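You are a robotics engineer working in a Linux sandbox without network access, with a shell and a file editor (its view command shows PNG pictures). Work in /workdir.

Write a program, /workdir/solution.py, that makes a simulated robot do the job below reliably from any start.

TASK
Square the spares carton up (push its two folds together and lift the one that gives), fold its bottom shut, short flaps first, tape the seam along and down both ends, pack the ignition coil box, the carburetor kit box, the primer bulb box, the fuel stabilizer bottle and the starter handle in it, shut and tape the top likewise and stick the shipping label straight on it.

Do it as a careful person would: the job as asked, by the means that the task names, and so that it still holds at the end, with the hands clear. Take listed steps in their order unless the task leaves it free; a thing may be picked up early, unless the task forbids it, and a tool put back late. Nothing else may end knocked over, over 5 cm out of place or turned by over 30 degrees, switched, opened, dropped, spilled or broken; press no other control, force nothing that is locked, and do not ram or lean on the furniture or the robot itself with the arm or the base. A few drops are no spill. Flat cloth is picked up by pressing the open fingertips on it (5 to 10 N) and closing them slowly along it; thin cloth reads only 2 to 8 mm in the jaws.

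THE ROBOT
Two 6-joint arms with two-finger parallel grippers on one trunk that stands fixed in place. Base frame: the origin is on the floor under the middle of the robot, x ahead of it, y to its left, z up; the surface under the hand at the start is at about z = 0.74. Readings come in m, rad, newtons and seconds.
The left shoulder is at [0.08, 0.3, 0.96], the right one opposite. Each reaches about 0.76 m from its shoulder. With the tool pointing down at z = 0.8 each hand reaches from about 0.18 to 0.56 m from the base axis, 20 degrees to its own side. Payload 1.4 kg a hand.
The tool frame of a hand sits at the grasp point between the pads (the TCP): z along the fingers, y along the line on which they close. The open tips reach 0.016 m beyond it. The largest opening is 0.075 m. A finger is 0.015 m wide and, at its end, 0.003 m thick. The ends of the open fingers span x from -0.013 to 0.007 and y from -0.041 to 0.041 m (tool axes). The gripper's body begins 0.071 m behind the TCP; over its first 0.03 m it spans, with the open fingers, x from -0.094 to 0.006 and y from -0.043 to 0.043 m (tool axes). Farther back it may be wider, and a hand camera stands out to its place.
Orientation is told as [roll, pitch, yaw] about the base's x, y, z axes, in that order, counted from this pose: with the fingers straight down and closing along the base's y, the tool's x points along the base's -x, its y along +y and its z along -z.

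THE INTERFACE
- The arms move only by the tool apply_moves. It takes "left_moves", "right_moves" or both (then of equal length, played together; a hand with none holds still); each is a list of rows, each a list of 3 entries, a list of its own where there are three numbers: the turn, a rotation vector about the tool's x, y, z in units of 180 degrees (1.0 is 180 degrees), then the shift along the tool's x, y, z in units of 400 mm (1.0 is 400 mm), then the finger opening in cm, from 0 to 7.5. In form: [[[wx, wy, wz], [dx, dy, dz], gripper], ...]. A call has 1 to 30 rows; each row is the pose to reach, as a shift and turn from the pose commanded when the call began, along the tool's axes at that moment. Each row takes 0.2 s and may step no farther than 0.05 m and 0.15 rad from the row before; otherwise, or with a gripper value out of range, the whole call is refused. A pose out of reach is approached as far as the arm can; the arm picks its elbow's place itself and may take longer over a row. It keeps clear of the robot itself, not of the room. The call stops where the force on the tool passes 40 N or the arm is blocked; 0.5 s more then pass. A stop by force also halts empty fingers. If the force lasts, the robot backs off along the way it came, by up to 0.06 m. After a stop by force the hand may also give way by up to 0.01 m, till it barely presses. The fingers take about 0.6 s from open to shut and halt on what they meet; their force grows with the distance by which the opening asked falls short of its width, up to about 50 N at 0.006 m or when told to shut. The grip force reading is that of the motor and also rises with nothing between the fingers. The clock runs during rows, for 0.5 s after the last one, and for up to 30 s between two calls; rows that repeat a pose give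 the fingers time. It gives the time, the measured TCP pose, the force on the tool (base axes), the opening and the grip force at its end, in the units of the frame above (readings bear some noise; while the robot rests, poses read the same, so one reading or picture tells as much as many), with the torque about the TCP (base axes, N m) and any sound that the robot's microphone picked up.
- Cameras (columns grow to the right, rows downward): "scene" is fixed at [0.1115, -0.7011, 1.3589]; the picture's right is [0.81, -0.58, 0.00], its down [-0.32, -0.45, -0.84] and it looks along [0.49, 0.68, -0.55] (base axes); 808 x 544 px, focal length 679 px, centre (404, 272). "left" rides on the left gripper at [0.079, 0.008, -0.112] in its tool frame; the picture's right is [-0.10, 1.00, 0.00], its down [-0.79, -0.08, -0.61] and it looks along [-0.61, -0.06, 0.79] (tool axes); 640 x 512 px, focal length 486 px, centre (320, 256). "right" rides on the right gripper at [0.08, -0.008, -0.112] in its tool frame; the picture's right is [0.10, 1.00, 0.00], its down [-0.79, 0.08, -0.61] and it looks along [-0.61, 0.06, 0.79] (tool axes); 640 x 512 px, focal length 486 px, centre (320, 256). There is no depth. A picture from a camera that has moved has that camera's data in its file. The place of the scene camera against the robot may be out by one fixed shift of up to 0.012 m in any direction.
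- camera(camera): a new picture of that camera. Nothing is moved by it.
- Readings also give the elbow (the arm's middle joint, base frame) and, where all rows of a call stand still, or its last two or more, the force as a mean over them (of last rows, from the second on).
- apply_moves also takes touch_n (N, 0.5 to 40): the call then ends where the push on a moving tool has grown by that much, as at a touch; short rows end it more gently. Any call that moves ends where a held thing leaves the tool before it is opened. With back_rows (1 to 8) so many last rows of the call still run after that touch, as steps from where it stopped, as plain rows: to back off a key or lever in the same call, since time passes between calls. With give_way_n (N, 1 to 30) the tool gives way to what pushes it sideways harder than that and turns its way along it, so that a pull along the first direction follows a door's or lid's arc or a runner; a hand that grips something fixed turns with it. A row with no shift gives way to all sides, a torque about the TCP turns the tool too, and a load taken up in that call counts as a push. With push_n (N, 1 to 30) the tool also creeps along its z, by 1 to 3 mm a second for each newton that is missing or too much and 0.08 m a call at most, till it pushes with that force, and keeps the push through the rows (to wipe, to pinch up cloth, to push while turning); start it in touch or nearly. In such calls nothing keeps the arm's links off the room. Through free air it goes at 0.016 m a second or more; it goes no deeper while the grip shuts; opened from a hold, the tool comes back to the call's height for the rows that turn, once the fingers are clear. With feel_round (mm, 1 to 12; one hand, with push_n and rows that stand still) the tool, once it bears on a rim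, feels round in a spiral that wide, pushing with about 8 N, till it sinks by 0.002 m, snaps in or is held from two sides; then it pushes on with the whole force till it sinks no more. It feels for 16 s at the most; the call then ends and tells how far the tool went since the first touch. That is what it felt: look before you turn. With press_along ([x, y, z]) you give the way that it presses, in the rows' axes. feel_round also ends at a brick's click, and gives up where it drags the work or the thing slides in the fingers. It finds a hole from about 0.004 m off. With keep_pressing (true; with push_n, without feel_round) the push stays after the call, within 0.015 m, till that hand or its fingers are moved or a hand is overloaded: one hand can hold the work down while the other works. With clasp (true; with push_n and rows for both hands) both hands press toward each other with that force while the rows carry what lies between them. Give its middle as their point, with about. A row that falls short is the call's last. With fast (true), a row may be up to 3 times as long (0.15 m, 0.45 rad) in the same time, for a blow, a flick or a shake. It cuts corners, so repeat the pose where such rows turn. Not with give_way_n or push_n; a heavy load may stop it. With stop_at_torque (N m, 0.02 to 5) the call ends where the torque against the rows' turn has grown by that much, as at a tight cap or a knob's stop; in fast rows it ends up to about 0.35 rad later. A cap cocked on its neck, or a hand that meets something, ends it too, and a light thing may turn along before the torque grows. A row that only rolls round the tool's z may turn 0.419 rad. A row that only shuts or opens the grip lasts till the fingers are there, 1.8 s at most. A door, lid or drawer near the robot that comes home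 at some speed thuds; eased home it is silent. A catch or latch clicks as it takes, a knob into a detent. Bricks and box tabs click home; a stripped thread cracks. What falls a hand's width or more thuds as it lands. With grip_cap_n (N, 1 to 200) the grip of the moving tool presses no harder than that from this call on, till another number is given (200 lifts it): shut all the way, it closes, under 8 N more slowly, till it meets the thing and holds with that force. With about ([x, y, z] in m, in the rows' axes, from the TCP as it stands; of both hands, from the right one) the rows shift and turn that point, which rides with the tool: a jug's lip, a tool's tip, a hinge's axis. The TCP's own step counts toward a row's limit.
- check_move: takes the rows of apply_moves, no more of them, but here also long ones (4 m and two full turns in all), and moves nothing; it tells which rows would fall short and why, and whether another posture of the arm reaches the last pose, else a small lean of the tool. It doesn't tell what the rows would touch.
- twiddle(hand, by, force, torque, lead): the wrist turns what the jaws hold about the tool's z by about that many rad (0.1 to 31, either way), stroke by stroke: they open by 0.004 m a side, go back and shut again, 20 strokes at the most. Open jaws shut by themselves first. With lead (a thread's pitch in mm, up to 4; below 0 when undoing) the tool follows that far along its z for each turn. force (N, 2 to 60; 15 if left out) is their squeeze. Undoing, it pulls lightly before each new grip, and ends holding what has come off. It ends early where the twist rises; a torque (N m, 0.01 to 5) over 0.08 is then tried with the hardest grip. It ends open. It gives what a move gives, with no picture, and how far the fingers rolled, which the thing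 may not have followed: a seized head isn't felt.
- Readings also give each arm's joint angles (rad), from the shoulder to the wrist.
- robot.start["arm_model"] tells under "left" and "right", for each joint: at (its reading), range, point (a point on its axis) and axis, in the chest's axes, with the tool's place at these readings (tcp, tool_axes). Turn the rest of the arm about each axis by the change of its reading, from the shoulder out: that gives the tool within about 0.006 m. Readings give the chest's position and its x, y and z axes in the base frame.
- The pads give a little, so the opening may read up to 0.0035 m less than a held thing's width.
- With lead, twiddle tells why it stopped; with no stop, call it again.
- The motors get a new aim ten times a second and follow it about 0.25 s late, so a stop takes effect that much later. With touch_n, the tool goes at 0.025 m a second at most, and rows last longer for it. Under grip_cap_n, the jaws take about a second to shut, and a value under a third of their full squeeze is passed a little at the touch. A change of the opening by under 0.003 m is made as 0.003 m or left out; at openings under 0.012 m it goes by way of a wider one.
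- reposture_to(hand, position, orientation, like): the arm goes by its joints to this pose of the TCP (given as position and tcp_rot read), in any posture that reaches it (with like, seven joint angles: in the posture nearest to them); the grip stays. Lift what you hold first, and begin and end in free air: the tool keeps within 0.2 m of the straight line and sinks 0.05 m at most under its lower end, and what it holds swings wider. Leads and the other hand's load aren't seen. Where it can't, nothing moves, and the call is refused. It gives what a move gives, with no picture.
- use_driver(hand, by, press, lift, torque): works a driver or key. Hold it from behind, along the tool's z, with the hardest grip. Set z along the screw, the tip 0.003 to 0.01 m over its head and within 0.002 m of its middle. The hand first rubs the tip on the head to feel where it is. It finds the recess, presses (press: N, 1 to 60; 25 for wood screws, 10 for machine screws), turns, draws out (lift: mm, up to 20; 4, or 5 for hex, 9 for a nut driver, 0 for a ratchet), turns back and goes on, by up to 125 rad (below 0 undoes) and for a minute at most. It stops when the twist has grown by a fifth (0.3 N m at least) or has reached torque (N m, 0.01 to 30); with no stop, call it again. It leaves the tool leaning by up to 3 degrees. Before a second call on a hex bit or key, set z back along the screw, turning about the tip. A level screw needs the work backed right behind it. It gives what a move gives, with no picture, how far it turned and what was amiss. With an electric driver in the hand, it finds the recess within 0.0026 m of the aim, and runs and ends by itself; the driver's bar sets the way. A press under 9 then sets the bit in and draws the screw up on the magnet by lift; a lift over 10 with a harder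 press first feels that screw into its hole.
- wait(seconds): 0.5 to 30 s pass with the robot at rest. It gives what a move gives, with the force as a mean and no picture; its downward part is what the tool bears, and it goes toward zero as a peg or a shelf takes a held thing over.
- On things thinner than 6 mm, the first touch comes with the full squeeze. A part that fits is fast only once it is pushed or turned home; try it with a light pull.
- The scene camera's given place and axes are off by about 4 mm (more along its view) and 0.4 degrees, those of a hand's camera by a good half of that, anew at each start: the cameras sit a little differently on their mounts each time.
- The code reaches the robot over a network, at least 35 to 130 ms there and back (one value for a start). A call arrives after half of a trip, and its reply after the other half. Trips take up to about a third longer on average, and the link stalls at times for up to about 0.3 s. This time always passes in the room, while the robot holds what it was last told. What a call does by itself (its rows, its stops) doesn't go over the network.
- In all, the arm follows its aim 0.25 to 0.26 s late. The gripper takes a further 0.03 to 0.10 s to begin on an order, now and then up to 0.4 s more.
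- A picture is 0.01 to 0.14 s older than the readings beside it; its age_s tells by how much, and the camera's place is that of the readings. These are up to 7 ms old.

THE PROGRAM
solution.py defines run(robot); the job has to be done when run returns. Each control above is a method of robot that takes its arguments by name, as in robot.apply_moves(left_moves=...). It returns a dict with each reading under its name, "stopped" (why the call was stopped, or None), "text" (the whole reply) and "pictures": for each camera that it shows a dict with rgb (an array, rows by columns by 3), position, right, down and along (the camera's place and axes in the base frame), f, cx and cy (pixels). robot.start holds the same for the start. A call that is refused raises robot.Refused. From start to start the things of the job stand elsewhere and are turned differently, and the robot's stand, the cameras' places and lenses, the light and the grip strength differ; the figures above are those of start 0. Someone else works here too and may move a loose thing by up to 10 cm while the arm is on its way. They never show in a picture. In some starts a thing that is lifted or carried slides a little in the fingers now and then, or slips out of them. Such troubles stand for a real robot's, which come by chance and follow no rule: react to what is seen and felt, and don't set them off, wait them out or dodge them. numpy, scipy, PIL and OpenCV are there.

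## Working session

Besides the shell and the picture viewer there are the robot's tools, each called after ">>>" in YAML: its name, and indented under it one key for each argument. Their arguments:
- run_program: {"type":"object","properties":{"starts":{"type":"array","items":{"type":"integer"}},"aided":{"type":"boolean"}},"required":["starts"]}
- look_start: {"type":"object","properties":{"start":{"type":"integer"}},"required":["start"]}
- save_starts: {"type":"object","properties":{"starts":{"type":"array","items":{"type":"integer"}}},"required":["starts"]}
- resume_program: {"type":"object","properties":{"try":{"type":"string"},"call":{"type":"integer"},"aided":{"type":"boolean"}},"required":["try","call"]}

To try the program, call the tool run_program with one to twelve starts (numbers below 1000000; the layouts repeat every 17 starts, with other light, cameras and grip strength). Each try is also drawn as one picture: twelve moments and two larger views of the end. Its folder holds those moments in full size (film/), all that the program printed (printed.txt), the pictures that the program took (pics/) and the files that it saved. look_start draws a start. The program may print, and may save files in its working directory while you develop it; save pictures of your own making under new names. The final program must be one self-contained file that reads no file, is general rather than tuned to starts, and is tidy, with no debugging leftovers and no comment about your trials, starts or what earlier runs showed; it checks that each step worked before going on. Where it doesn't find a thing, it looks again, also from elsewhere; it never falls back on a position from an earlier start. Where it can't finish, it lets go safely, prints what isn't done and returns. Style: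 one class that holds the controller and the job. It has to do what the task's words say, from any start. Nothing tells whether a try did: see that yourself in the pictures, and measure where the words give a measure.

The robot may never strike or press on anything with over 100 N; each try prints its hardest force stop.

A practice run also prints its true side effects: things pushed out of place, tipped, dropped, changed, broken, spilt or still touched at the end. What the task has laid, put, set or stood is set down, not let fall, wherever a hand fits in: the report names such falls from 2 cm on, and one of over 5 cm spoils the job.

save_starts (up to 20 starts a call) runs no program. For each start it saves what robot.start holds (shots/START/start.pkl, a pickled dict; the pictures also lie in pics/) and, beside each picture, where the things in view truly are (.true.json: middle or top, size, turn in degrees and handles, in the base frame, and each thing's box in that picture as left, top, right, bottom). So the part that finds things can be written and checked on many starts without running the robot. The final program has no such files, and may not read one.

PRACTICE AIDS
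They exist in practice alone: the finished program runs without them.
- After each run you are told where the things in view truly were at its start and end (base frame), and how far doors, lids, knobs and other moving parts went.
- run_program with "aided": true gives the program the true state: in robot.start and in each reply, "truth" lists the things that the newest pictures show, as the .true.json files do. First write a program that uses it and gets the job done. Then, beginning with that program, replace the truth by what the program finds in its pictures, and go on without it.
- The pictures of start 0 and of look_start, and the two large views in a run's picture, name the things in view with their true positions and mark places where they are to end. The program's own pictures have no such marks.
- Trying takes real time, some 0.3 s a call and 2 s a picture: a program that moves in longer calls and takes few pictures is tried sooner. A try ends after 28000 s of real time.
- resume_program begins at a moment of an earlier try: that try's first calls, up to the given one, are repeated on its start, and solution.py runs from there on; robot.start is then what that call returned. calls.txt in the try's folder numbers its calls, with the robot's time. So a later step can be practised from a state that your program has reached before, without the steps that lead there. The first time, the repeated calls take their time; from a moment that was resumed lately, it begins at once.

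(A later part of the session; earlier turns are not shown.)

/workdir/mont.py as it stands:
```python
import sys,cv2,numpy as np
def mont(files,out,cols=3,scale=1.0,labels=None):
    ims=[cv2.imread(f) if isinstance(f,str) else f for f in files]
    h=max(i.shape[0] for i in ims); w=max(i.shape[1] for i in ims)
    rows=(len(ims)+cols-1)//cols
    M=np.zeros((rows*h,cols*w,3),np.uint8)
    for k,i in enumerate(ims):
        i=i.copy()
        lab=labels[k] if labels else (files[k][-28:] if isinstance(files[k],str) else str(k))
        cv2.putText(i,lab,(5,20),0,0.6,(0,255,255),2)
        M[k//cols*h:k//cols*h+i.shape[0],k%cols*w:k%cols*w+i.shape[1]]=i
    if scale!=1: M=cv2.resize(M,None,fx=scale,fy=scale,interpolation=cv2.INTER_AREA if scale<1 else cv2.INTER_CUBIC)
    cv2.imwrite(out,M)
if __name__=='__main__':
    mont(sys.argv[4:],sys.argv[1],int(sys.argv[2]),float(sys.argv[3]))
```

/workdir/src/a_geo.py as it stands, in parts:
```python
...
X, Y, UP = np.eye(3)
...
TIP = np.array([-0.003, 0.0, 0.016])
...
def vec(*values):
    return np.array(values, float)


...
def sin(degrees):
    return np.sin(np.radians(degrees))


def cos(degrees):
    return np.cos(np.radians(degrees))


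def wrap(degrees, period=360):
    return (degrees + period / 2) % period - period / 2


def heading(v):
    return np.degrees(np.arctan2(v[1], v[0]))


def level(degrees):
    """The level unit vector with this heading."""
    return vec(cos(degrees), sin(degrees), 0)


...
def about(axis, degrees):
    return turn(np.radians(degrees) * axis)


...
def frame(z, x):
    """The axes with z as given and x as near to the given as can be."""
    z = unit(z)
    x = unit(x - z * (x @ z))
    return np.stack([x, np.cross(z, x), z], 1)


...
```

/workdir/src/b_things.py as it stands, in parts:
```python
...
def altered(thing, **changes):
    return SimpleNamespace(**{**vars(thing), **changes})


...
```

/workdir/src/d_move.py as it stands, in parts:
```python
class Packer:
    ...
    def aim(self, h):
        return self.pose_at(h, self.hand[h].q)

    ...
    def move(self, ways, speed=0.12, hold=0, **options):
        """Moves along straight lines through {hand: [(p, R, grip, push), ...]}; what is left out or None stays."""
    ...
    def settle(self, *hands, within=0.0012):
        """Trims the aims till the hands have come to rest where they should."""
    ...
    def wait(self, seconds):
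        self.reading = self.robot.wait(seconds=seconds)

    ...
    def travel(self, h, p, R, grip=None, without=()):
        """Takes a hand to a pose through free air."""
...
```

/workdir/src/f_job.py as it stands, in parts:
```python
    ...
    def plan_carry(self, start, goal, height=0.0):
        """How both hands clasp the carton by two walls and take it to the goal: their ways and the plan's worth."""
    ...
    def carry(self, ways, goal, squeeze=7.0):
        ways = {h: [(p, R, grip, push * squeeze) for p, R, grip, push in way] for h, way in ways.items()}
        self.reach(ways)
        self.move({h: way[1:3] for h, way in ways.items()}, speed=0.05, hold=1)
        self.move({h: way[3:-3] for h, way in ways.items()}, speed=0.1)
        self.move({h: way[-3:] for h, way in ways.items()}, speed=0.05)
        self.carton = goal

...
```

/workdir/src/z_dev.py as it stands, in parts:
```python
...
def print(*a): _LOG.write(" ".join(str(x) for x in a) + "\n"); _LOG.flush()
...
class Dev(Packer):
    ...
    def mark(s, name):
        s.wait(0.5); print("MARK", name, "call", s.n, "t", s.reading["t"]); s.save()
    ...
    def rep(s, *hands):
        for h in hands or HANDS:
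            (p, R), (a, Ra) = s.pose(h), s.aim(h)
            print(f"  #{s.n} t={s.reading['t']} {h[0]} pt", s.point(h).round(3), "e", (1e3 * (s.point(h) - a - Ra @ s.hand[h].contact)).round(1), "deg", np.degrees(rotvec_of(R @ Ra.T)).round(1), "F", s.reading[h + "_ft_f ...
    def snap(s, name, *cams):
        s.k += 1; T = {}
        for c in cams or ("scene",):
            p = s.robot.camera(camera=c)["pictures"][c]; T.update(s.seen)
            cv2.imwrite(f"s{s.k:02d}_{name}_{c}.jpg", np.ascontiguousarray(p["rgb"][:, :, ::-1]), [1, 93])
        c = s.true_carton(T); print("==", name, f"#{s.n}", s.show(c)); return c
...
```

```bash
cd /workdir; cat src/f_job.py src/g_tape.py src/z_dev.py; cat b2.sh m.sh
```

```text
    # ------------------------------------------------------------ the carton

    def pair(self, options, stages_of):
        """The best of several ways to share a job between both hands: the way, and each hand's candidate."""
        found, worth = None, -np.inf
        for option in options:
            first, second = sorted(HANDS, key=lambda h: self.best(h, *stages_of(option, h))[1])
            stages, costs = stages_of(option, first)
            a, worth_a = self.best(first, stages, costs)
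            if a is None or worth_a < worth:
                continue
            others = [self.balls(first, self.solve(first, p[a], R[a])[0], 0) for p, R, *_ in stages]
            stages, costs = stages_of(option, second)
            b, worth_b = self.best(second, [(*stage, other) for stage, other in zip(stages, others)], costs)
            if b is not None and min(worth_a, worth_b) > worth:
                found, worth = (option, {first: a, second: b}), min(worth_a, worth_b)
        return found, worth

    def plan_carry(self, start, goal, height=0.0):
        """How both hands clasp the carton by two walls and take it to the goal: their ways and the plan's worth."""
        spin = rotvec_of(goal.axes @ start.axes.T)
        count = 2 + int(np.degrees(norm(spin)) / 8)
        cartons = [standing(start, origin=start.origin + (goal.origin - start.origin) * f, axes=turn(spin * f) @ start.axes)
                   for f in np.linspace(0, 1, count)]
        cartons = [start] + [altered(c, origin=c.origin + 0.014 * UP) for c in cartons] + [goal]
        boxes, grid = self.obstacles("carton"), list(product(range(0, 360, 6), (35, 45, 55, 65), (1, -1)))
        costs = np.array([abs(lean - 52) / 100 for _, lean, _ in grid])

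        def poses(normal, carton, gap, rows=slice(None)):
            arounds = [(about(normal, a) @ UP, lean, flip) for a, lean, flip in grid[rows]]
            R = carton.axes @ np.array([frame(u * sin(lean) - normal * cos(lean), flip * np.cross(normal, u))
                                        for u, lean, flip in arounds])
            spot = normal * (np.abs(normal) @ vec(LENGTH, WIDTH, 0) / 2 + CARD + gap) + height * start.axes[2, 2] * UP
            return touching(carton.origin + carton.axes @ spot, carton.axes @ normal, R), R

        def stages_of(normal, h):
            some = [(start, 0.025), (goal, 0.025)] + [(c, 0) for c in [start, goal] + cartons[1:-1:3] + cartons[-2:-1]]
            return [(*poses(normal * SIDE[h], c, gap), boxes, panels(c)) for c, gap in some], costs

        normals = [n for n in (X, -X, Y, -Y) if max(abs(c.axes[2] @ n) for c in (start, goal)) < 0.3
                   and (start.axes + goal.axes)[1] @ n > 0.3]
        found, worth = self.pair(normals, stages_of)
        if found is None:
            return None, worth
        normal, picks = found
        steps = [(start, 0.025, 0), (start, 0, 0)] + [(c, 0, 1) for c in cartons] + [(goal, 0, 0), (goal, 0.025, 0)]
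        return {h: [(*(part[0] for part in poses(normal * SIDE[h], c, gap, slice(k, k + 1))), 0,
                     -firm * SIDE[h] * c.axes @ normal) for c, gap, firm in steps] for h, k in picks.items()}, worth

    def carry(self, ways, goal, squeeze=7.0):
        ways = {h: [(p, R, grip, push * squeeze) for p, R, grip, push in way] for h, way in ways.items()}
        self.reach(ways)
        self.move({h: way[1:3] for h, way in ways.items()}, speed=0.05, hold=1)
        self.move({h: way[3:-3] for h, way in ways.items()}, speed=0.1)
        self.move({h: way[-3:] for h, way in ways.items()}, speed=0.05)
        self.carton = goal

    def reach(self, ways):
        """Takes both hands to the beginnings of their ways."""
        for h, way in ways.items():
            self.travel(h, *way[0][:3])

    def fold(self, end, pair, angle, radius, torque, seconds=0.0):
        """Bends two opposite flaps in: each by itself while the other hand backs the far wall, then both on to the angle."""
        start, boxes = self.carton, self.obstacles("carton")
        wall = dict(zip(HANDS, sorted(pair, key=lambda i: -walls(start)[0][i][1])))
        grid = np.array(list(product(range(len(self.turns)), (0.0, 0.25))))
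        turns, follow = self.turns[grid[:, 0].astype(int)], grid[:, 1]
        rest, below = {h: start.flaps[end, wall[h]] for h in HANDS}, -0.016

        def poses(h, aside, now, gap, out=radius, rows=slice(None)):
            hinge, edge, face = flap_frame(start, end, wall[h], now)
            R = turn(np.outer(follow[rows], np.radians(now) * np.cross(edge, face))) @ turns[rows]
            point = hinge + out * edge + (CARD / 2 + gap) * face + aside * walls(start)[1][pair[0]]
            return touching(point, face, R), R, face

        def bent(angles):
            flaps = start.flaps.copy()
            flaps[end, list(wall.values())] = [angles[h] for h in wall]
            return altered(start, flaps=flaps)

        def stages_of(aside, h):
            stages = []
            for left, right, backs in [(angle, angle, None), (90, 90, None), (45, 45, None), (rest["left"], rest["right"], "right"),
                                       (45, rest["right"], "left"), (90, rest["right"], "right"), (45, 90, "left")]:
                now = {"left": left, "right": right}
                pose = poses(h, aside, 0, 0, below) if h == backs else poses(h, aside, now[h], 0)
                stages.append((*pose[:2], boxes, panels(bent(now))))
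            stages.append((*poses(h, aside, rest[h], 0.02)[:2], boxes, panels(start)))
            return stages, 0.3 * (1 + turns[:, :, 2] @ flap_frame(start, end, wall[h], angle / 2)[2])

        found, worth = self.pair((0, 0.02, -0.02) if pair == SHORT else (0,), stages_of)
        print("fold", found, worth)
        if found is None:
            raise RuntimeError("the flaps are out of reach")
        aside, picks = found

        def at(h, now, gap=0.0, force=0.0, out=radius):
            p, R, face = poses(h, aside, now, gap, out, slice(picks[h], picks[h] + 1))
            return p[0], R[0], 0, -face * force

        def sweep(hands, goal):
            """Pushes flaps on step by step, each time with the force that the last step took."""
            for _ in range(12):
                ways = {}
                for h in hands:
                    hinge, edge, face = flap_frame(start, end, wall[h], 0)
                    spot = self.point(h) - hinge
                    now = np.degrees(np.arctan2(-spot @ face, spot @ edge) + (CARD / 2 + 0.003) / radius)
                    force = np.clip(-self.felt(h) @ flap_frame(start, end, wall[h], now)[2] * radius / torque, 0.7, 1.4)
                    print("   sweep", h, round(now), "r %.3f" % np.hypot(spot @ face, spot @ edge), "f %.1f" % force, self.felt(h).round(1))
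                    if now < goal - 5:
                        ways[h] = [at(h, a, 0, force * torque / radius) for a in np.linspace(now, min(now + 22, goal + 2), 4)[1:]]
                if not ways:
                    return
                if len(hands) == 1:
                    ways[OTHER[h]] = [(None, None, None, -way[3] * vec(1, 1, 0)) for way in ways[h]]
                self.move(ways, speed=0.07)

        def release(h, start_angle):
            return [at(h, start_angle * f) for f in np.linspace(0.95, 0.5, 5)] + [at(h, 0.45 * start_angle, 0.015)]

        self.reach({"left": [at("left", rest["left"], 0.02)], "right": [at("right", 0, 0.02, out=below)]})
        self.move({"left": [at("left", rest["left"])], "right": [at("right", 0, out=below)]}, speed=0.05)
        self.settle(*HANDS, within=0.003)
        sweep(["left"], 90)
        self.rep(); self.snap("a")
        self.move({"left": release("left", 90) + [at("left", 20, 0.02), at("left", 0, 0.015, out=0.02), at("left", 0, 0.012, out=below),
                                                  at("left", 0, out=below)],
                   "right": [(None, None, None, ZERO)] * 6 + [at("right", 0, 0.012, out=below), at("right", rest["right"], 0.012),
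                                                              at("right", rest["right"])]}, speed=0.09)
        self.settle(*HANDS, within=0.003)
        sweep(["right"], 90)
        self.rep(); self.snap("b")
        self.move({"left": [at("left", 0, 0.012, out=below), at("left", 0, 0.015, out=0.02), at("left", 20, 0.02), at("left", 45, 0.005)],
                   "right": [(None, None, None, -torque / radius * UP)]}, speed=0.09)
        sweep(HANDS, 90)
        sweep(HANDS, angle)
        self.rep(); self.snap("c")
        self.wait(seconds)
        self.move({h: release(h, angle) for h in HANDS}, speed=0.06)
        self.carton = bent(dict.fromkeys(HANDS, 0.58 * angle))

    # ------------------------------------------------------------ taping

    def take_gun(self):
        hand, (origin, axes) = self.hand["right"], self.gun
        p, R = origin + axes @ GUN_GRIP, axes @ GUN_GRIP_TURN
        self.travel("right", p + 0.07 * UP, R, 5.0)
        self.move({"right": [(p + 0.02 * UP,), (p,)]}, speed=0.06, hold=1)
        self.settle("right")
        self.move({"right": [(None, None, 0)]}, hold=4)
        self.rep("right"); self.snap("gripped", "right")
        del self.things["gun"]
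        hand.weight, hand.middle = GUN_WEIGHT, (GUN_MIDDLE - GUN_GRIP) @ GUN_GRIP_TURN
        hand.contact, hand.held = (ROLLER - GUN_GRIP) @ GUN_GRIP_TURN, gun_balls()
        self.move({"right": [(p + 0.01 * UP,)]}, speed=0.03); self.rep("right"); self.snap("up1", "right")
        if not self.move({"right": [(p + 0.1 * UP,)]}, speed=0.08):
            raise RuntimeError("the gun slipped")

    def seam(self):
        """The middle of the carton's upper face, and the direction along it toward the left arm."""
        along = level(heading(self.carton.axes[:, 0]))
        return self.carton.origin + (HEIGHT + CARD) / 2 * UP, along * np.sign(along @ level(150))

    def hold_flaps(self, end, force=15.0):
        """The left hand's open fingers lay both long flaps down, near the end at which the tape will arrive."""
        top, along = self.seam()
        R = frame(-along * sin(38) - UP * cos(38), along)
        way = [(touching(top + 0.068 * along + (0.056 * cos(a) + gap) * UP, UP, R), R, min(7.5, 200 * (0.076 - 0.056 * sin(a))),
                -UP * push) for a, gap, push in [(35, 0.035, 0), (35, 0.005, 0)] + [(a, 0, (a - 40) / 5) for a in range(45, 91, 9)]]
        self.travel("left", *way[0][:3])
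        self.move({"left": way[1:] + [(None, None, None, -force * UP)]}, speed=0.04, hold=2)
        flaps = self.carton.flaps.copy()
        flaps[end] = 90
        self.carton = altered(self.carton, flaps=flaps)

    def tape_way(self, legs=0.055):
        """The roller's way up one end, along the seam and down the other: (run, place, normal), run 0 at the middle."""
        top, along = self.seam()
        half, chamfer, way = LENGTH / 2 + CARD, 0.006, []
        for s in (-1, 1):
            corner = top + s * (half - chamfer) * along - chamfer * UP
            part = [(s * (half - chamfer), corner + (chamfer + ROLLER_RADIUS) * UP, UP)]
            for a in (30, 60, 90):
                normal = UP * cos(a) + s * along * sin(a)
                part.append((s * (half - chamfer + 0.02 * np.radians(a)), corner + (chamfer + ROLLER_RADIUS) * normal, normal))
            part.append((part[-1][0] + s * (legs - chamfer), part[-1][1] - (legs - chamfer) * UP, normal))
            way += part[::s]
        return way


import pickle, os, time as _time
np.set_printoptions(precision=4, suppress=True, linewidth=220)
_LOG = open("log.txt", "w") if os.getcwd() != "/workdir" else __import__("sys").stdout
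def print(*a): _LOG.write(" ".join(str(x) for x in a) + "\n"); _LOG.flush()
WN = ["front", "right", "back", "left"]
class Spy:
    def __init__(s, robot, dev): s.robot, s.dev, s.start, s.Refused = robot, dev, robot.start, robot.Refused
    def __getattr__(s, name):
        def call(**kw):
            r = getattr(s.robot, name)(**kw); s.dev.n += 1; s.dev.upd(r)
            if r.get("stopped") or "out of reach" in r.get("text", ""): print("  STOP", s.dev.n, [l for l in r["text"].split("\n") if not l.startswith(("t:", "left_", "right_", "chest", "right joints", "left joints"))])
            elif name != "camera":
                x = [l for l in r["text"].split("\n") if not l.startswith(("t:", "left_", "right_", "chest", "right joints", "left joints"))]
                if any(x): print("  TEXT", s.dev.n, x)
            return r
        return call
class Dev(Packer):
    def __init__(s, robot, state=None, cal=None):
        s.n = 0; s.k = 0; s.T = {}; s.upd(robot.start)
        start = robot.start
        if "arm_model" not in start: start["arm_model"] = pickle.load(open("/workdir/shots/3/start.pkl", "rb"))["arm_model"]
        super().__init__(Spy(robot, s))
        if state:
            f = open(f"/workdir/runs/{state[0]}/states.pkl", "rb"); got = None
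            try:
                while True:
                    n, b = pickle.load(f)
                    if n <= state[1]: got = b
            except EOFError: pass
            s.__dict__.update(pickle.loads(got)); s.n = state[1]
        if cal:
            c = pickle.load(open(f"/workdir/v/cal{cal}.pkl", "rb"))
            for h in HANDS: s.arm[h].error = np.r_[c[h][:6], c[h][12:], c[h][6:12]]; s.resync(h)
    def upd(s, r):
        if r.get("truth"): s.seen = {t["name"]: t for t in r["truth"]}; s.T.update(s.seen)
    def mark(s, name):
        s.wait(0.5); print("MARK", name, "call", s.n, "t", s.reading["t"]); s.save()
    def save(s):
        import io
        s.__dict__.setdefault("_states", {})[s.n] = pickle.dumps({k: v for k, v in s.__dict__.items() if k not in ("robot", "reading", "turns", "_states") and not k.startswith("_")})
        with open("states.pkl", "ab") as f: pickle.dump((s.n, s._states.pop(s.n)), f)
    def play(s, rows, **kw):
        s.save(); ok = super().play(rows, **kw); s.save(); return ok
    def true_carton(s, T=None):
        T = s.seen if T is None else T
        c = altered(s.carton) if s.carton else make_carton(ZERO, np.eye(3)); c.flaps = c.flaps.copy(); names = {"spares carton": 0}
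        for i, w in enumerate(WN):
            if i: names[f"spares carton {w} wall"] = i
            for e, en in enumerate(("bottom", "top")):
                n = f"spares carton {w} {en} flap"; names[n] = 4 + 4 * e + i
                if n in T: c.flaps[e, i] = T[n]["now"]
            if i and f"spares carton {w} wall" in T: a = T[f"spares carton {w} wall"]["now"]; c.skew = 180 - a if i == 2 else a
        c0 = altered(c, origin=ZERO, axes=np.eye(3)); P = panels(c0); A, B = [], []
        for n, k in names.items():
            if n in T:
                A.append(P[k][0]); B.append(T[n]["centre"])
                if k >= 4: A.append(flap_frame(c0, k // 4 - 1, k % 4, 0)[0]); B.append(T[n]["pivot"])
        if len(A) < 4: return None
        A, B = np.array(A), np.array(B); R = Rotation.align_vectors(B - B.mean(0), A - A.mean(0))[0].as_matrix()
        c.axes, c.origin = R, B.mean(0) - R @ A.mean(0); c.seen = [k for n, k in names.items() if n in T]
        return c
    def show(s, c):
        if c is None: return "unseen"
        z = c.axes[:, 2]; f = lambda e: " ".join("%d" % c.flaps[e, i] if 4 + 4 * e + i in getattr(c, "seen", range(12)) else "?" for i in range(4))
        return f"at {c.origin.round(3)} x {heading(c.axes[:, 0]):.1f} z {z.round(2)} skew {c.skew:.0f} bot [{f(0)}] top [{f(1)}]"
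    def rep(s, *hands):
        for h in hands or HANDS:
            (p, R), (a, Ra) = s.pose(h), s.aim(h)
            print(f"  #{s.n} t={s.reading['t']} {h[0]} pt", s.point(h).round(3), "e", (1e3 * (s.point(h) - a - Ra @ s.hand[h].contact)).round(1), "deg", np.degrees(rotvec_of(R @ Ra.T)).round(1), "F", s.reading[h + "_ft_force"], "w", s.reading[h + "_width"], s.reading[h + "_grasp_force"], "cmd", (1e3 * (s.commanded(h)[0] - s.hand[h].command[0])).round(0), np.degrees(rotvec_of(s.commanded(h)[1] @ s.hand[h].command[1].T)).round(1))
    def snap(s, name, *cams):
        s.k += 1; T = {}
        for c in cams or ("scene",):
            p = s.robot.camera(camera=c)["pictures"][c]; T.update(s.seen)
            cv2.imwrite(f"s{s.k:02d}_{name}_{c}.jpg", np.ascontiguousarray(p["rgb"][:, :, ::-1]), [1, 93])
        c = s.true_carton(T); print("==", name, f"#{s.n}", s.show(c)); return c
    def true_things(s):
        for n, t in s.T.items():
            if "size" in t and "centre" in t and "carton" not in n and n not in ("shipping label", "leaflet", "red tape gun"):
                s.things[n] = [(np.array(t["centre"]), about(UP, t["yaw"]), np.array(t["size"]) / 2)]
    def look_at(d, h, target, az, el, dist, grip=None):
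        eye = target + dist * (level(az) * cos(el) + UP * sin(el)); look = unit(target - eye); s = SIDE[h]
        C = frame(vec(-.61, -.06 * s, .79), vec(-.1 * s, 1, 0)) @ about(X, -12)
        R = np.array([frame(look, about(look, a) @ np.cross(look, UP + .01 * X)) @ C.T for a in range(0, 360, 10)]); P = eye - R @ vec(.079, .008 * s, -.112)
        k, w = d.best(h, [(P, R, d.obstacles(), (), d.balls(OTHER[h]))], np.zeros(len(R)))
        if k is None: print("no view", h, az, el); return False
        d.travel(h, P[k], R[k], grip); return True
#!/bin/bash
cat src/[a-y]_*.py src/z_dev.py "$@" > solution.py; python3 -m py_compile solution.py
#!/bin/bash
d=$(ls -d runs/* | sort | tail -1); python3 -c "import cv2,numpy;cv2.imwrite('v/a.png',numpy.zeros((8,8,3),'u1'))"; python3 mont.py v/a.png $1 $2 $d/${3:-s}*${4}.jpg 2>/dev/null; echo $d
```

```bash
cd /workdir; for f in e4.py e7.py e8.py e14.py e14b.py e18.py e19.py; do echo "#### $f"; cat $f; done
```

```text
#### e4.py
def run(robot):
    d=Dev(robot,3,'/workdir/runs/008_start3/mark_touch.pkl')
    c=d.T['spares carton']; o=V(*c['centre'][:2],0.74); C=Rz(c['yaw']); ex,ey=C[:,0],C[:,1]
    def tool(dirn,phi): return zx(dirn*cosd(phi)-UP*sind(phi),-ey)
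    def at(tip,dirn,phi,F=0,dn=0):
        R=tool(dirn,phi)
        return (tip-0.016*R[:,2]+0.003*R[:,0],R,0,F*dirn-dn*UP)
    def tipz(h): p,R=d.pose(h); return (p+0.016*R[:,2]-0.003*R[:,0])[2]
    A=o-0.108*ex; Cc=o+0.258*ex
    d.go(left=at(A-0.012*ex+0.002*UP,ex,58),right=at(Cc+0.012*ex+0.002*UP,-ex,60),hold=1)
    d.go(left=at(A-0.008*ex,ex,58,0,4),right=at(Cc+0.008*ex,-ex,60,0,4),hold=2)
    zl,zr=tipz('left'),tipz('right'); print('table',zl,zr)
    for dz in (5,7,3.5):
        off=0
        for k in range(6):
            b=Cc+(zr-0.74+dz*1e-3+off)*UP
            d.go(left=at(A,ex,58,0,3),right=at(b+0.003*ex,-ex,60),hold=1,quiet=True); e=zr+dz*1e-3-tipz('right'); print('e',e)
            if abs(e)<0.0006: break
            off+=e
        d.go(left=at(A,ex,58,5,3),right=at(b,-ex,60,5),hold=2); print('dz',tipz('left')-zl,tipz('right')-zr)
        d.go(left=at(A,ex,58,30,4),right=at(b,-ex,60,30),hold=2); print('dz',tipz('left')-zl,tipz('right')-zr)
        d.go(right=at(b+0.015*UP,-ex,60,30),v=0.003,hold=1); print('dz',tipz('left')-zl,tipz('right')-zr)
        d.snap(f'z{dz}',['right'])
        if d.T['spares carton back wall']['now']<170: break
        d.go(left=at(A,ex,58,0,3),right=at(b,-ex,60,0),quiet=True)
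        d.go(right=at(Cc+0.008*ex,-ex,60,0,4),quiet=True)
    d.mark('open')
    c=d.T['spares carton']; o=V(*c['centre'][:2],0.74); A=o-0.108*ex; B=o+0.105*ex+0.0035*UP
    def arc(th,F):
        b=B+0.15*(ex*cosd(th)+UP*sind(th)); u=unit(A-b); t=at(b+0.003*ex-0.002*UP,-ex,60)
        return dict(left=(*at(A,ex,58)[:3],F*ex*abs(u@ex)-3*UP),right=(*t[:3],F*u))
    d.go(**arc(12,12)); d.snap('a12',['right'])
    for th in range(15,91,5):
        d.go(**arc(th,8),v=0.005,quiet=th%15>0)
        if th%15==0: d.snap(f'a{th}',['right'])
    d.snap('sq',['scene','left']); d.mark('sq')
    p=d.goal['right'][0]
    d.go(right=(p+0.04*ex+0.03*UP,None,None,0*UP),left=(d.goal['left'][0]-0.02*ex+0.01*UP,None,None,0*UP))
    d.snap('rel'); d.wait(3); d.snap('rel3'); d.wait(20); d.snap('rel20')
#### e7.py
def tipat(tip,R,g=0,F=0*UP): return (tip-0.016*R[:,2]+0.003*R[:,0],R,g,F)
def frame(d):
    T=d.T; c=T['spares carton']; return c
def run(robot):
    d=Dev(robot,3,'/workdir/runs/012_start3/mark_sq.pkl')
    c=d.T['spares carton']; o=V(*c['centre'][:2],0.74); C=Rz(c['yaw']); ex,ey=C[:,0],C[:,1]
    def tool(dirn,phi): return zx(dirn*cosd(phi)-UP*sind(phi),-ey)
    B=o+0.105*ex+0.0035*UP
    def arc(th,F,up=0):
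        b=B+0.15*(ex*cosd(th)+UP*sind(th)); return tipat(b+0.003*ex+up*UP,tool(-ex,np.interp(th,[110,150],[60,78])),0,-F*UP)
    d.go(right=arc(97,6),hold=1)
    d.go(left=[(d.goal['left'][0]-0.02*ex+0.02*UP,None,None,0*UP),(d.goal['left'][0]-0.12*ex+0.17*UP,)])
    d.go(right=[arc(t,5) for t in range(100,151,5)],v=0.01); d.snap('a150',['right'])
    d.go(right=[arc(t,2) for t in range(145,94,-5)]+[arc(90,0,0.01),arc(85,0,0.04)],v=0.01); d.snap('rel',['right','scene'])
    d.mark('square')
    c=d.T['spares carton']; C=Rz(c['yaw']); M=V(*c['centre'][:2],0.74+0.0785)
    def clasp(M,C,u,gap,F,beta=55):
        ex=C[:,0]; ey=C[:,1]; U=ey*cosd(u)-UP*sind(u); X=-ey*sind(u)-UP*cosd(u)
        return {h:tipat(M-s*ex*(0.1085+0.002+gap),zx(s*ex*cosd(beta)+U*sind(beta),X),0,s*F*ex) for h,s in(('left',1),('right',-1))}
    k=clasp(M,C,80,0.03,0)
    d.go(left=[(k['left'][0]+.08*UP,k['left'][1]),k['left']],right=[(k['right'][0]+.12*UP,k['right'][1]),k['right']])
    d.go(**clasp(M,C,80,0,0),v=.01); d.go(**clasp(M,C,80,0,7),hold=1); d.snap('clasp',['scene'])
    d.go(**clasp(M+.03*UP,C,80,0,7),v=.015); M=V(.42,.03,M[2]); C=Rz(-90)
    d.go(**clasp(M+.03*UP,C,80,0,7),v=.02);d.snap('moved',['scene']); d.go(**clasp(M,C,80,0,7),v=.01); d.go(**clasp(M,C,80,0,0)); d.go(**clasp(M,C,80,0.025,0),v=.015); d.snap('down',['scene'])
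    c=d.T['spares carton']; C=Rz(c['yaw']); M=V(*c['centre'][:2],0.74+0.0785)
    d.go(**clasp(M,C,38,0.025,0)); d.go(**clasp(M,C,38,0,0),v=.01); d.go(**clasp(M,C,38,0,7),hold=1); d.snap('clasp2',['scene'])
    for k in range(1,7):
        a=15*k; m=V(M[0]+(.36-M[0])*k/6,M[1],0.74+0.015+0.0785*cosd(a)+0.123*sind(a))
        d.go(**clasp(m,C,38+a,0,7),v=.02)
        if k%2==0: d.snap(f'tip{a}')
    m[2]=0.74+0.123
    d.go(**clasp(m,C,128,0,7),v=.006); d.go(**clasp(m,C,128,0,0)); d.go(**clasp(m,C,128,0.025,0),v=.015); d.snap('up',['scene'])
    d.go(**clasp(m,C,90,0.05,0)); d.go(**clasp(m+.12*UP,C,90,0.08,0)); d.snap('up2',['scene','left','right']); d.mark('up'); print(d.T)
#### e8.py
def run(robot):
    d=Dev(robot,3,'/workdir/runs/015_start3/mark_up.pkl')
    M=V(.355,.0335,.912); X=V(1,0,0); Y=V(0,1,0)
    def short(a,r=.045,off=.005):
        out={}
        for h,s in(('left',1),('right',-1)):
            i=-s*Y; lean=np.interp(a,[0,90,140],[35,22,12]); R=zx(i*sind(lean)-UP*cosd(lean),-X)
            out[h]=tipat(M-.0035*UP-i*.107+r*(i*sind(a)+UP*cosd(a))+off*(-i*cosd(a)+UP*sind(a))-.025*X,R)
        return out
    def path(f,As,**kw): L=[f(a,**kw) for a in As]; return {h:[l[h] for l in L] for h in L[0]}
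    d.go(**short(0,off=.03)); d.go(**short(0),v=.01); d.snap('s0',['left'])
    d.go(**path(short,range(10,91,10)),v=.01); d.snap('s90',['left','scene'])
    d.go(**path(short,range(80,-1,-10)),v=.01); d.snap('r90',['left'])
    d.go(**path(short,range(10,121,10)),v=.01); d.snap('s120',['left'])
    d.go(**path(short,range(110,39,-10)),v=.01); d.snap('r120',['left'])
    d.go(**path(short,range(50,141,10)),v=.01); d.snap('s140',['left','scene'])
    d.go(**path(short,range(130,59,-10)),v=.01); d.snap('r140',['left'])
    d.go(**{h:(d.goal[h][0]+.06*UP+s*.03*Y,) for h,s in(('left',1),('right',-1))}); d.snap('done',['left','right','scene']); d.mark('short')
#### e14.py
def run(robot):
    d=Dev(robot,state=('028_start3',215)); d.gun=vec(.408,-.353,.74),about(UP,91); d.things['gun']=[]
    d.take_gun(); d.snap('lift','scene'); t=d.seen.get('red tape gun'); print(t,d.pose('right')[0])
    if t and t['centre'][2]-d.pose('right')[0][2]<0: return
    d.hold_flaps(BOTTOM); d.rep('left'); d.carton=d.snap('held','scene','left'); d.mark('held')
    way=d.tape_way(); S=[w[0] for w in way]; print(np.round(S,3)); d.l0=d.point('left')
    d.travel('right',*at_run(d,way,S[0],0,.02)[0][:3]); d.settle('right'); d.snap('pre','scene','right'); d.mark('pre')
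    if d.reading['right_width']<.01: return
    d.move({'right':[at_run(d,way,S[0])[0]]},speed=.03); d.rep()
    d.move({'right':[at_run(d,way,S[0],6)[0]],'left':[(None,None,None,-15*UP-4*d.seam()[1])]},speed=.03,hold=3); d.rep(); d.snap('t0','scene'); d.mark('t0')
    roll(d,way,S[1]); d.snap('t1','scene')
    roll(d,way,-.08,step=.012); d.snap('t2','scene','left')
    roll(d,way,-.02); d.snap('t3','scene','left'); d.mark('half')
    print([k for k in d.T if 'tape' in k])
#### e14b.py
def lean_at(r): return np.interp(r,[-.14,-.1,-.02,.1,.135],[5,-10,-20,-45,-52])
def at_run(d,way,r,F=0,gap=0,drag=0,lean=None):
    top,t=d.seam(); S=np.array([w[0] for w in way])
    c,n=[np.array([np.interp(r,S,[w[k][i] for w in way]) for i in range(3)]) for k in(1,2)]; n=unit(n)
    tang=np.cross(np.cross(UP,t),n)
    return (*gun_pose(c+gap*n,t,lean_at(r) if lean is None else lean),0,-F*n+drag*tang),c,n,tang
def where(d,way):
    S=np.array([w[0] for w in way]); R=np.linspace(S[0],S[-1],300); p=d.point('right')
    C=np.array([np.interp(R,S,[w[1][i] for w in way]) for i in range(3)]).T
    return R[np.argmin(norm(C-p))]
def roll(d,way,goal,F=6,step=.02,back=True,n=14):
    for _ in range(n):
        r=where(d,way); _,c,nn,tang=at_run(d,way,r); f=d.felt('right'); top,t=d.seam(); e=d.point('right')-c
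        R=d.pose('right')[1]@GUN_GRIP_TURN.T
        print(f"  #{d.n} run {r:.3f} off n {e@nn*1e3:.1f} side {e@np.cross(UP,t)*1e3:.1f} lean {np.degrees(np.arcsin(R[:,0]@t)):.0f} Fn {-f@nn:.1f} drag {f@tang:.1f} Fside {f@np.cross(UP,t):.1f} left e",(1e3*(d.point('left')-d.l0)).round(0), d.reading['right_width'])
        if r>goal-.004: return
        drag=np.clip(f@tang,0,10)
        ways={'right':[at_run(d,way,x,F,0,drag)[0] for x in np.linspace(r,min(r+step,goal),4)[1:]]}
        if back: ways['left']=[(None,None,None,d.hand["left"].push[2]*UP-.7*w[3]*vec(1,1,0)) for w in ways['right']]
        d.move(ways,speed=.05)
#### e18.py
def look_at(d,h,target,az,el,dist):
    """dev: bring hand cam to look at target from (az,el,dist), any roll"""
    eye=target+dist*(level(az)*cos(el)+UP*sin(el)); look=unit(target-eye); s=SIDE[h]
    C=frame(vec(-.61,-.06*s,.79),vec(-.1*s,1,0))@about(X,-12)
    R=np.array([frame(look,about(look,a)@np.cross(look,UP+.01*X))@C.T for a in range(0,360,10)]); P=eye-R@vec(.079,.008*s,-.112)
    k,w=d.best(h,[(P,R,d.obstacles(),(),d.balls(OTHER[h]))],np.zeros(len(R)))
    if k is None: print('no view',h,az,el); return False
    d.travel(h,P[k],R[k]); return True
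def put_gun(d):
    hand=d.hand['right']; o,G=d.gun; p,R=o+G@GUN_GRIP,G@GUN_GRIP_TURN
    d.travel('right',p+.06*UP,R); d.settle('right'); d.move({'right':[(p+.004*UP,)]},speed=.05)
    hand.weight=0; d.move({'right':[(p,)]},speed=.03,hold=1); d.move({'right':[(None,None,5.)]},hold=2)
    hand.held=np.zeros((0,4)); hand.contact=TIP; d.move({'right':[(p+.08*UP,)]}); d.things['gun']=moved(GUN_BOXES,o,G)
def run(robot):
    d=Dev(robot,state=('030_start3',252)); way=d.tape_way(); S=[w[0] for w in way]; top,t=d.seam(); side=np.cross(t,UP); print(side)
    p,R=d.aim('left')
    d.move({'left':[(p,R,None,ZERO),(p+.012*UP,),(p+.012*UP+.04*side-.04*R[:,2],)]},speed=.05)
    spot=top+.055*side-.03*t; T=d.turns; boxes=d.obstacles('carton')
    others=[d.balls('right',d.solve('right',*at_run(d,way,r)[0][:2])[0]) for r in(-.02,.03,.08,.12,.18)]
    P=touching(spot,UP,T); k,w=d.best('left',[(P,T,boxes,panels(d.carton),o) for o in others]+[(P+.03*UP,T,boxes,panels(d.carton),others[0])],.5*(1+T[:,2,2])); print(k,w,T[k][:,2])
    d.travel('left',P[k]+.03*UP,T[k],0); d.move({'left':[(P[k],),(None,None,None,-12*UP)]},speed=.05); d.l0=d.point('left'); d.mark('aside')
    roll(d,way,.085,F=5); d.mark('near')
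    roll(d,way,.10,F=3,step=.01)
    roll(d,way,.14,F=2.5,step=.012); d.snap('t5','scene')
    roll(d,way,.18,F=5,step=.015); d.snap('t6','scene'); d.mark('end')
    for g in(-45,-40,-35,-30):
        w=at_run(d,way,.18,5,lean=g)[0]; d.move({'right':[w]},speed=.05); print(g); roll(d,way,-1)
        if 'snap' in d.reading['text']: break
    d.move({'right':[at_run(d,way,.18,0,lean=g)[0],at_run(d,way,.18,0,lean=g,gap=.03)[0]]},speed=.03); roll(d,way,-1)
    p,R=d.aim('left'); d.move({'left':[(p,R,None,ZERO),(p+.03*UP,)]},speed=.05)
    put_gun(d); d.carton=d.snap('back','scene','right'); d.mark('taped')
    if look_at(d,'left',top+.105*t-.03*UP,heading(t),25,.2): d.snap('near','left')
    for az in (0,30,60):
        if look_at(d,'right',top-.105*t-.03*UP,heading(-t)-az,25,.2): d.snap('far','right'); break
#### e19.py
def run(robot):
    d=Dev(robot,state=('033_start3',283)); d.wait(.5); d.rep()
    d.resync('left'); d.hand['left'].command=d.commanded('left')
    p,R=d.pose('left'); d.move({'left':[(p,),(p+.05*UP,)]},speed=.05); d.rep(); d.carton=d.snap('free')
    o=vec(.549,-.338,.815); u=level(27); w=level(-63)
    for az,el in((250,25),(207,35),(170,30),(290,30)):
        if d.look_at('right',o-.03*u,az,el,.2): d.snap(f'v{az}','right'); d.rep('right')
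    print(d.T['shipping label'],d.T['label feeder'])
    for tilt in (0,10,20,25,30,40):
      for yaw in (-30,0,30):
        z=about(UP,yaw)@u*cos(tilt)-UP*sin(tilt)
        R=np.array([frame(z,s*np.cross(z,UP)) for s in(1,-1)]); P=o-.04*u-R@TIP
        print(tilt,yaw,d.ease('right',P,R,1.5,d.obstacles('feeder')).round(2))
```

```bash
cd /workdir; cat vis.py t3.py | head -260; ls runs; ls runs/034_start3 | head -30
```

```text
from lib import *
from scipy import ndimage
from scipy.optimize import least_squares
L,W,H,TH,FL=0.21,0.15,0.096,0.0035,0.075
def panels(theta,bot=(0,0,0,0),top=(0,0,0,0)):
    """boxes (centre, axes, half) in carton frame: origin mid front wall inner face, x along, y to top, z inward. order front,right,back,left"""
    d=V(cosd(theta),0,sind(theta)); A=V(-L/2,0,0); B=-A; P=[A,B,B+W*d,A+W*d,A]; Y=V(0,1,0); out=[]
    for i in range(4):
        u=P[i+1]-P[i]; n=np.linalg.norm(u); u=u/n; inw=np.cross(u,Y); m=(P[i]+P[i+1])/2-inw*TH/2
        hh=H/2-(0.0035 if i%2 else 0)
        out.append((m,np.c_[u,Y,inw],V(n/2,hh,TH/2)))
        for sg,a in ((-1,bot[i]),(1,top[i])):
            e=sg*Y*cosd(a)+inw*sind(a)
            out.append((m+sg*Y*hh+e*FL/2,np.c_[u,e,np.cross(u,e)],V(n/2-0.003,FL/2,TH/2)))
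    return out
def project(p,X):
    X=X-p['position']; z=X@p['along']
    return np.stack([p['cx']+p['f']*(X@p['right'])/z,p['cy']+p['f']*(X@p['down'])/z],-1)
def hits(boxes,o,D):
    t=np.full(len(D),np.inf)
    for c,R,h in boxes:
        oo=(o-c)@R; dd=D@R; dd=np.where(np.abs(dd)<1e-9,1e-9,dd)
        a=(-h-oo)/dd; b=(h-oo)/dd; lo=np.minimum(a,b).max(1); hi=np.maximum(a,b).min(1)
        t=np.where((lo<hi)&(lo>0)&(lo<t),lo,t)
    return t
def rays(p,uv): return p['along']+(uv[:,:1]-p['cx'])/p['f']*p['right']+(uv[:,1:]-p['cy'])/p['f']*p['down']
def edge_points(boxes,step=0.008):
    idx=[];loc=[];tan=[]
    for i,(c,R,h) in enumerate(boxes):
        for a in range(3):
            if h[a]<0.004: continue
            b,e=(a+1)%3,(a+2)%3; n=int(2*h[a]/step)
            for sb in(-1,1):
                for se in(-1,1):
                    X=np.zeros((n,3)); X[:,a]=((np.arange(n)+.5)/n*2-1); X[:,b]=sb; X[:,e]=se
                    loc.append(X); idx+=[i]*n; tan+=[a]*n
    return np.array(idx),np.vstack(loc),np.array(tan)
def place(boxes,idx,loc):
    C=np.array([b[0] for b in boxes]);R=np.array([b[1] for b in boxes]);Hh=np.array([b[2] for b in boxes])
    return C[idx]+np.einsum('nij,nj->ni',R[idx],loc*Hh[idx])
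def silhouette(boxes,p):
    idx,loc,tan=edge_points(boxes); X=place(boxes,idx,loc); T=np.array([b[1] for b in boxes])[idx,:,tan]
    uv=project(p,X); t=project(p,X+1e-3*T)-uv; t/=np.linalg.norm(t,axis=1)[:,None]+1e-12; n=np.c_[-t[:,1],t[:,0]]
    a=np.isfinite(hits(boxes,p['position'],rays(p,uv+0.4*n))); b=np.isfinite(hits(boxes,p['position'],rays(p,uv-0.4*n)))
    n=np.where(a[:,None],-n,n); k=a!=b
    k&=~np.isfinite(hits(boxes,p['position'],rays(p,uv+8*n)))&((X-p['position'])@p['along']>0.03)
    return idx[k],loc[k],uv[k],n[k]
def warm(p):
    f=cv2.GaussianBlur(p['rgb'].astype('f4'),(0,0),0.8)+6
    return np.log(f[...,0]/f[...,1]),f.mean(2)
def match(p,uv,n,reach):
    w,g=p.setdefault('warm',warm(p)); s=np.arange(-reach-4,reach+4.1,0.5)
    P=(uv[:,None]+n[:,None]*s[None,:,None]).astype('f4')-0.5
    a=cv2.remap(w,P[...,0],P[...,1],cv2.INTER_LINEAR,borderValue=np.nan); gg=cv2.remap(g,P[...,0],P[...,1],cv2.INTER_LINEAR)
    k=np.r_[np.ones(6),0,-np.ones(6)]/6
    r=ndimage.correlate1d(a,k,axis=1); r[:,:8]=0; r[:,-8:]=0; r=np.nan_to_num(r)
    j=r.argmax(1); i=np.arange(len(j)); ok=(r[i,j]>0.08)&(gg[i,np.minimum(j+8,len(s)-1)]>70)
    return uv+n*s[j][:,None],ok
import sys
from vis import *
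from builtins import print
arms=ARMS()
def grav(a,q):
    p,R,P,A=a.fk(q,True)
    M=[((P[1]+P[2])/2,1.0,2),(P[2],0.4,2),((P[2]+P[3])/2,0.6,3),(P[3],0.4,3),(P[4],0.4,4),(P[5],0.4,5),(p+R@V(-.04,0,-.08),0.7,6)]
    return np.array([sum(A[j]@np.cross(x-P[j],V(0,0,-9.81*m)) for x,m,k in M if k>j) for j in range(6)])
for st,dy in (('14',-0.2),('3',-0.4)):
  obs,o=pickle.load(open(f'v/obs{st}.pkl','rb'))
  obs=[ob for i,ob in enumerate(obs) if (st,i) not in (('14',19),('3',8),('3',12))]
  for mode in (0,1,2):
    G=[grav(arms[ob[0]],ob[1]) for ob in obs]
    def res(x,each=False):
        out=[]
        for (h,q,tp,tR,p,X,m,n),g in zip(obs,G):
            y=x[3+(h=='right')*24:][:24]; a=arms[h]
            dq=y[:6]+y[12:18]*g
            p0,Ra=a.fk(q); p1,Rb=a.fk(q+dq); dR=Rb@Ra.T
            pp=dict(p); pp['position']=tp+p1-p0+dR@(p['position']-tp)+tR@y[6:9]+(mode==1)*y[18:21]
            dR=dR@rv(tR@y[9:12])
            for k in('right','down','along'): pp[k]=dR@p[k]
            XX=(X-o)@Rz(dy).T+o
            out.append(((project(pp,XX)-m)*n).sum(1)+x[0]*100*(mode==2))
        if each: return out
        pri=np.r_[[.03]*6,[.002]*3,[.004]*3,[.003,.003,.003,.01,.01,.01],[.01]*6]
        return np.r_[np.concatenate(out)*0.3,x[:3]/.1,x[3:]/np.r_[pri,pri]]
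    r=least_squares(res,np.zeros(51),loss='soft_l1',x_scale=0.01); x=r.x
    print(st,mode,'cost',round(r.cost),x[0]*100,'rms',np.round([np.sqrt(np.mean(e**2)) for e in res(x,True)],1))
    for k in(3,27): y=x[k:k+24]; print('   off',np.round(np.degrees(y[:6]),2),'cam',np.round(y[6:9]*1e3,1),np.round(np.degrees(y[9:12]),2),'sag',np.round(np.degrees(y[12:18]),2),'base',np.round(1e3*y[18:21],1))
002_start3
003_start0
004_start3
005_start14
006_start14
006_start3
007_start3
008_start3
009_start3
010_start3
011_start3
012_start3
013_start3
014_start3
015_start3
016_start3
017_start3
018_start3
019_start3
020_start3
021_start3
022_start3
023_start3
024_start3
025_start3
026_start3
027_start3
028_start3
029_start3
030_start3
031_start3
032_start3
033_start3
034_start3
calls.txt
film
film.png
log.txt
pics
printed.txt
s31_free_scene.jpg
s32_v250_right.jpg
s33_v207_right.jpg
s34_v170_right.jpg
solution.py
states.pkl
```

```bash
cd /workdir; cat runs/034_start3/log.txt | tail -40; ./m.sh 3 0.8 s right
```

```text
  #284 t=370.8 l pt [0.454 0.007 0.914] e [-12.8   7.4 -31.5] deg [3.3 4.1 0.5] F [-1.4, 1.4, -0.6] w 0.0 28.4 cmd [ -3.   2. -24.] [1.1 1.5 0.4]
  #284 t=370.8 r pt [ 0.425 -0.397  0.82 ] e [-1.9 -1.1 -7.3] deg [ 0.3  0.7 -0.8] F [0.2, 0.5, -0.7] w 0.0499 0.0 cmd [-3. -1. -8.] [-0.2  1.  -0.3]
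  #285 t=373.0 l pt [0.448 0.013 0.957] e [-5.6  5.7 -7.7] deg [2.4 2.4 0. ] F [-3.0, 1.7, -0.1] w 0.0 28.4 cmd [13. -2. -4.] [ 0.2 -2.3  0.3]
  #285 t=373.0 r pt [ 0.426 -0.397  0.82 ] e [-1.7 -1.2 -7. ] deg [ 0.2  0.7 -0.8] F [0.1, 0.4, 0.6] w 0.0499 0.0 cmd [ -5.  -1. -11.] [-0.3  1.5 -0.4]
== free #286 at [ 0.408 -0.023  0.864] x -35.4 z [ 0. -0. -1.] skew 88 bot [90 ? 90 91] top [? ? ? ?]
== v250 #289 at [ 0.408 -0.023  0.864] x -35.4 z [ 0. -0. -1.] skew 88 bot [90 ? 90 91] top [? ? ? ?]
  #289 t=380.1 r pt [ 0.538 -0.418  0.818] e [-0.4  2.2  0.5] deg [-0.2  0.1  0.3] F [-0.2, 0.2, 0.2] w 0.0499 0.2 cmd [ 3. -5.  7.] [-0.5 -0.6 -0.9]
== v207 #291 at [ 0.408 -0.023  0.864] x -35.4 z [ 0. -0. -1.] skew 88 bot [90 ? 90 91] top [? ? ? ?]
  #291 t=382.5 r pt [ 0.49  -0.41   0.829] e [1.3 1.6 1. ] deg [-0.  -0.3  0.2] F [0.7, -0.3, 1.3] w 0.0499 0.0 cmd [-3.  1. -3.] [0.8 1.2 0.3]
== v170 #293 at [ 0.408 -0.023  0.864] x -35.4 z [ 0. -0. -1.] skew 88 bot [90 ? 90 91] top [? ? ? ?]
  #293 t=385.4 r pt [ 0.453 -0.36   0.811] e [0.2 1.7 2. ] deg [-0.1 -0.3  0.2] F [0.8, -0.1, 0.6] w 0.0499 0.2 cmd [-4. -1.  4.] [-0.   0.9  0.2]
no view right 290 30
{'name': 'shipping label', 'centre': [0.549, -0.338, 0.815], 'size': [0.076, 0.114, 0.0], 'yaw': -63.0, 'tilt': 0, 'foot_top_z': [0.814, 0.816]} {'name': 'label feeder', 'centre': [0.572, -0.326, 0.777], 'size': [0.12, 0.118, 0.075], 'yaw': -63.0, 'tilt': 0, 'foot_top_z': [0.74, 0.815]}
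0 -30 [-5.22 -4.79]
0 0 [-4.48 -2.16]
0 30 [-1.69 -0.32]
10 -30 [-2.66 -2.16]
10 0 [-1.03  0.11]
10 30 [-7.85  0.78]
20 -30 [0.51 0.51]
20 0 [0.51 1.34]
20 30 [-7.95  1.73]
25 -30 [1.12 1.12]
25 0 [0.41 1.88]
25 30 [-7.85  2.29]
30 -30 [1.59 1.65]
30 0 [-0.02  2.18]
30 30 [-7.72  2.87]
40 -30 [2.33 2.42]
40 0 [-0.6   2.81]
40 30 [-7.4   3.53]
runs/034_start3
```

View /workdir/v/a.png

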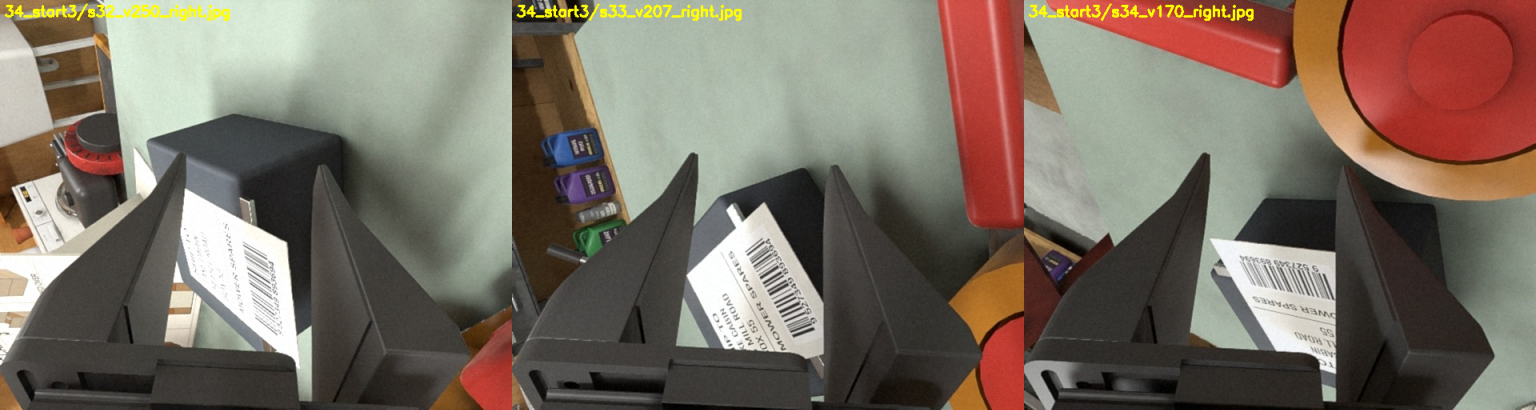

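```bash
cd /workdir; cat > e20.py <<'EOF'
def lab(d,name,*cams):
    d.snap(name,*cams); t=d.seen.get('shipping label'); print('   label',t and {k:t[k] for k in t if k!='name'})
def run(robot):
    d=Dev(robot,state=('034_start3',293)); d.wait(.5); d.rep()
    p,R=d.aim('left'); print(d.move({'left':[(p+.02*UP,)]},speed=.05,touch_n=.5)); d.rep(); d.wait(.5); d.rep()
    p,R=d.aim('left'); d.move({'left':[(p+.02*UP,)]},speed=.05); d.rep()
    goal=altered(d.carton,axes=about(UP,wrap(90-heading(d.carton.axes[:,0]),180))@d.carton.axes,origin=vec(.38,0,d.carton.origin[2]))
    ways,w=d.plan_carry(d.carton,goal); print('carry',w)
    d.carry(ways,goal); d.carton=d.snap('carried'); d.mark('carried')
    o=vec(.549,-.338,.815); u=level(27)
    z=u*cos(28)-UP*sin(28); R=frame(z,-np.cross(z,UP)); P=o-.045*u-R@TIP
    d.travel('right',P-.03*z,R,2.0); d.settle('right'); lab(d,'pre','right')
    d.move({'right':[(P,)]},speed=.04); d.settle('right'); d.rep('right'); lab(d,'in','right')
    d.move({'right':[(None,None,0)]},hold=4); d.rep('right'); lab(d,'shut','right'); d.mark('shut')
    for k in range(1,6):
        d.move({'right':[(P+k*.022*(-u*.8+UP*.6),)]},speed=.04); d.rep('right'); lab(d,f'p{k}','right')
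    lab(d,'off','scene'); d.mark('off')
EOF
./b2.sh e20.py
```

```text
(no output)
```

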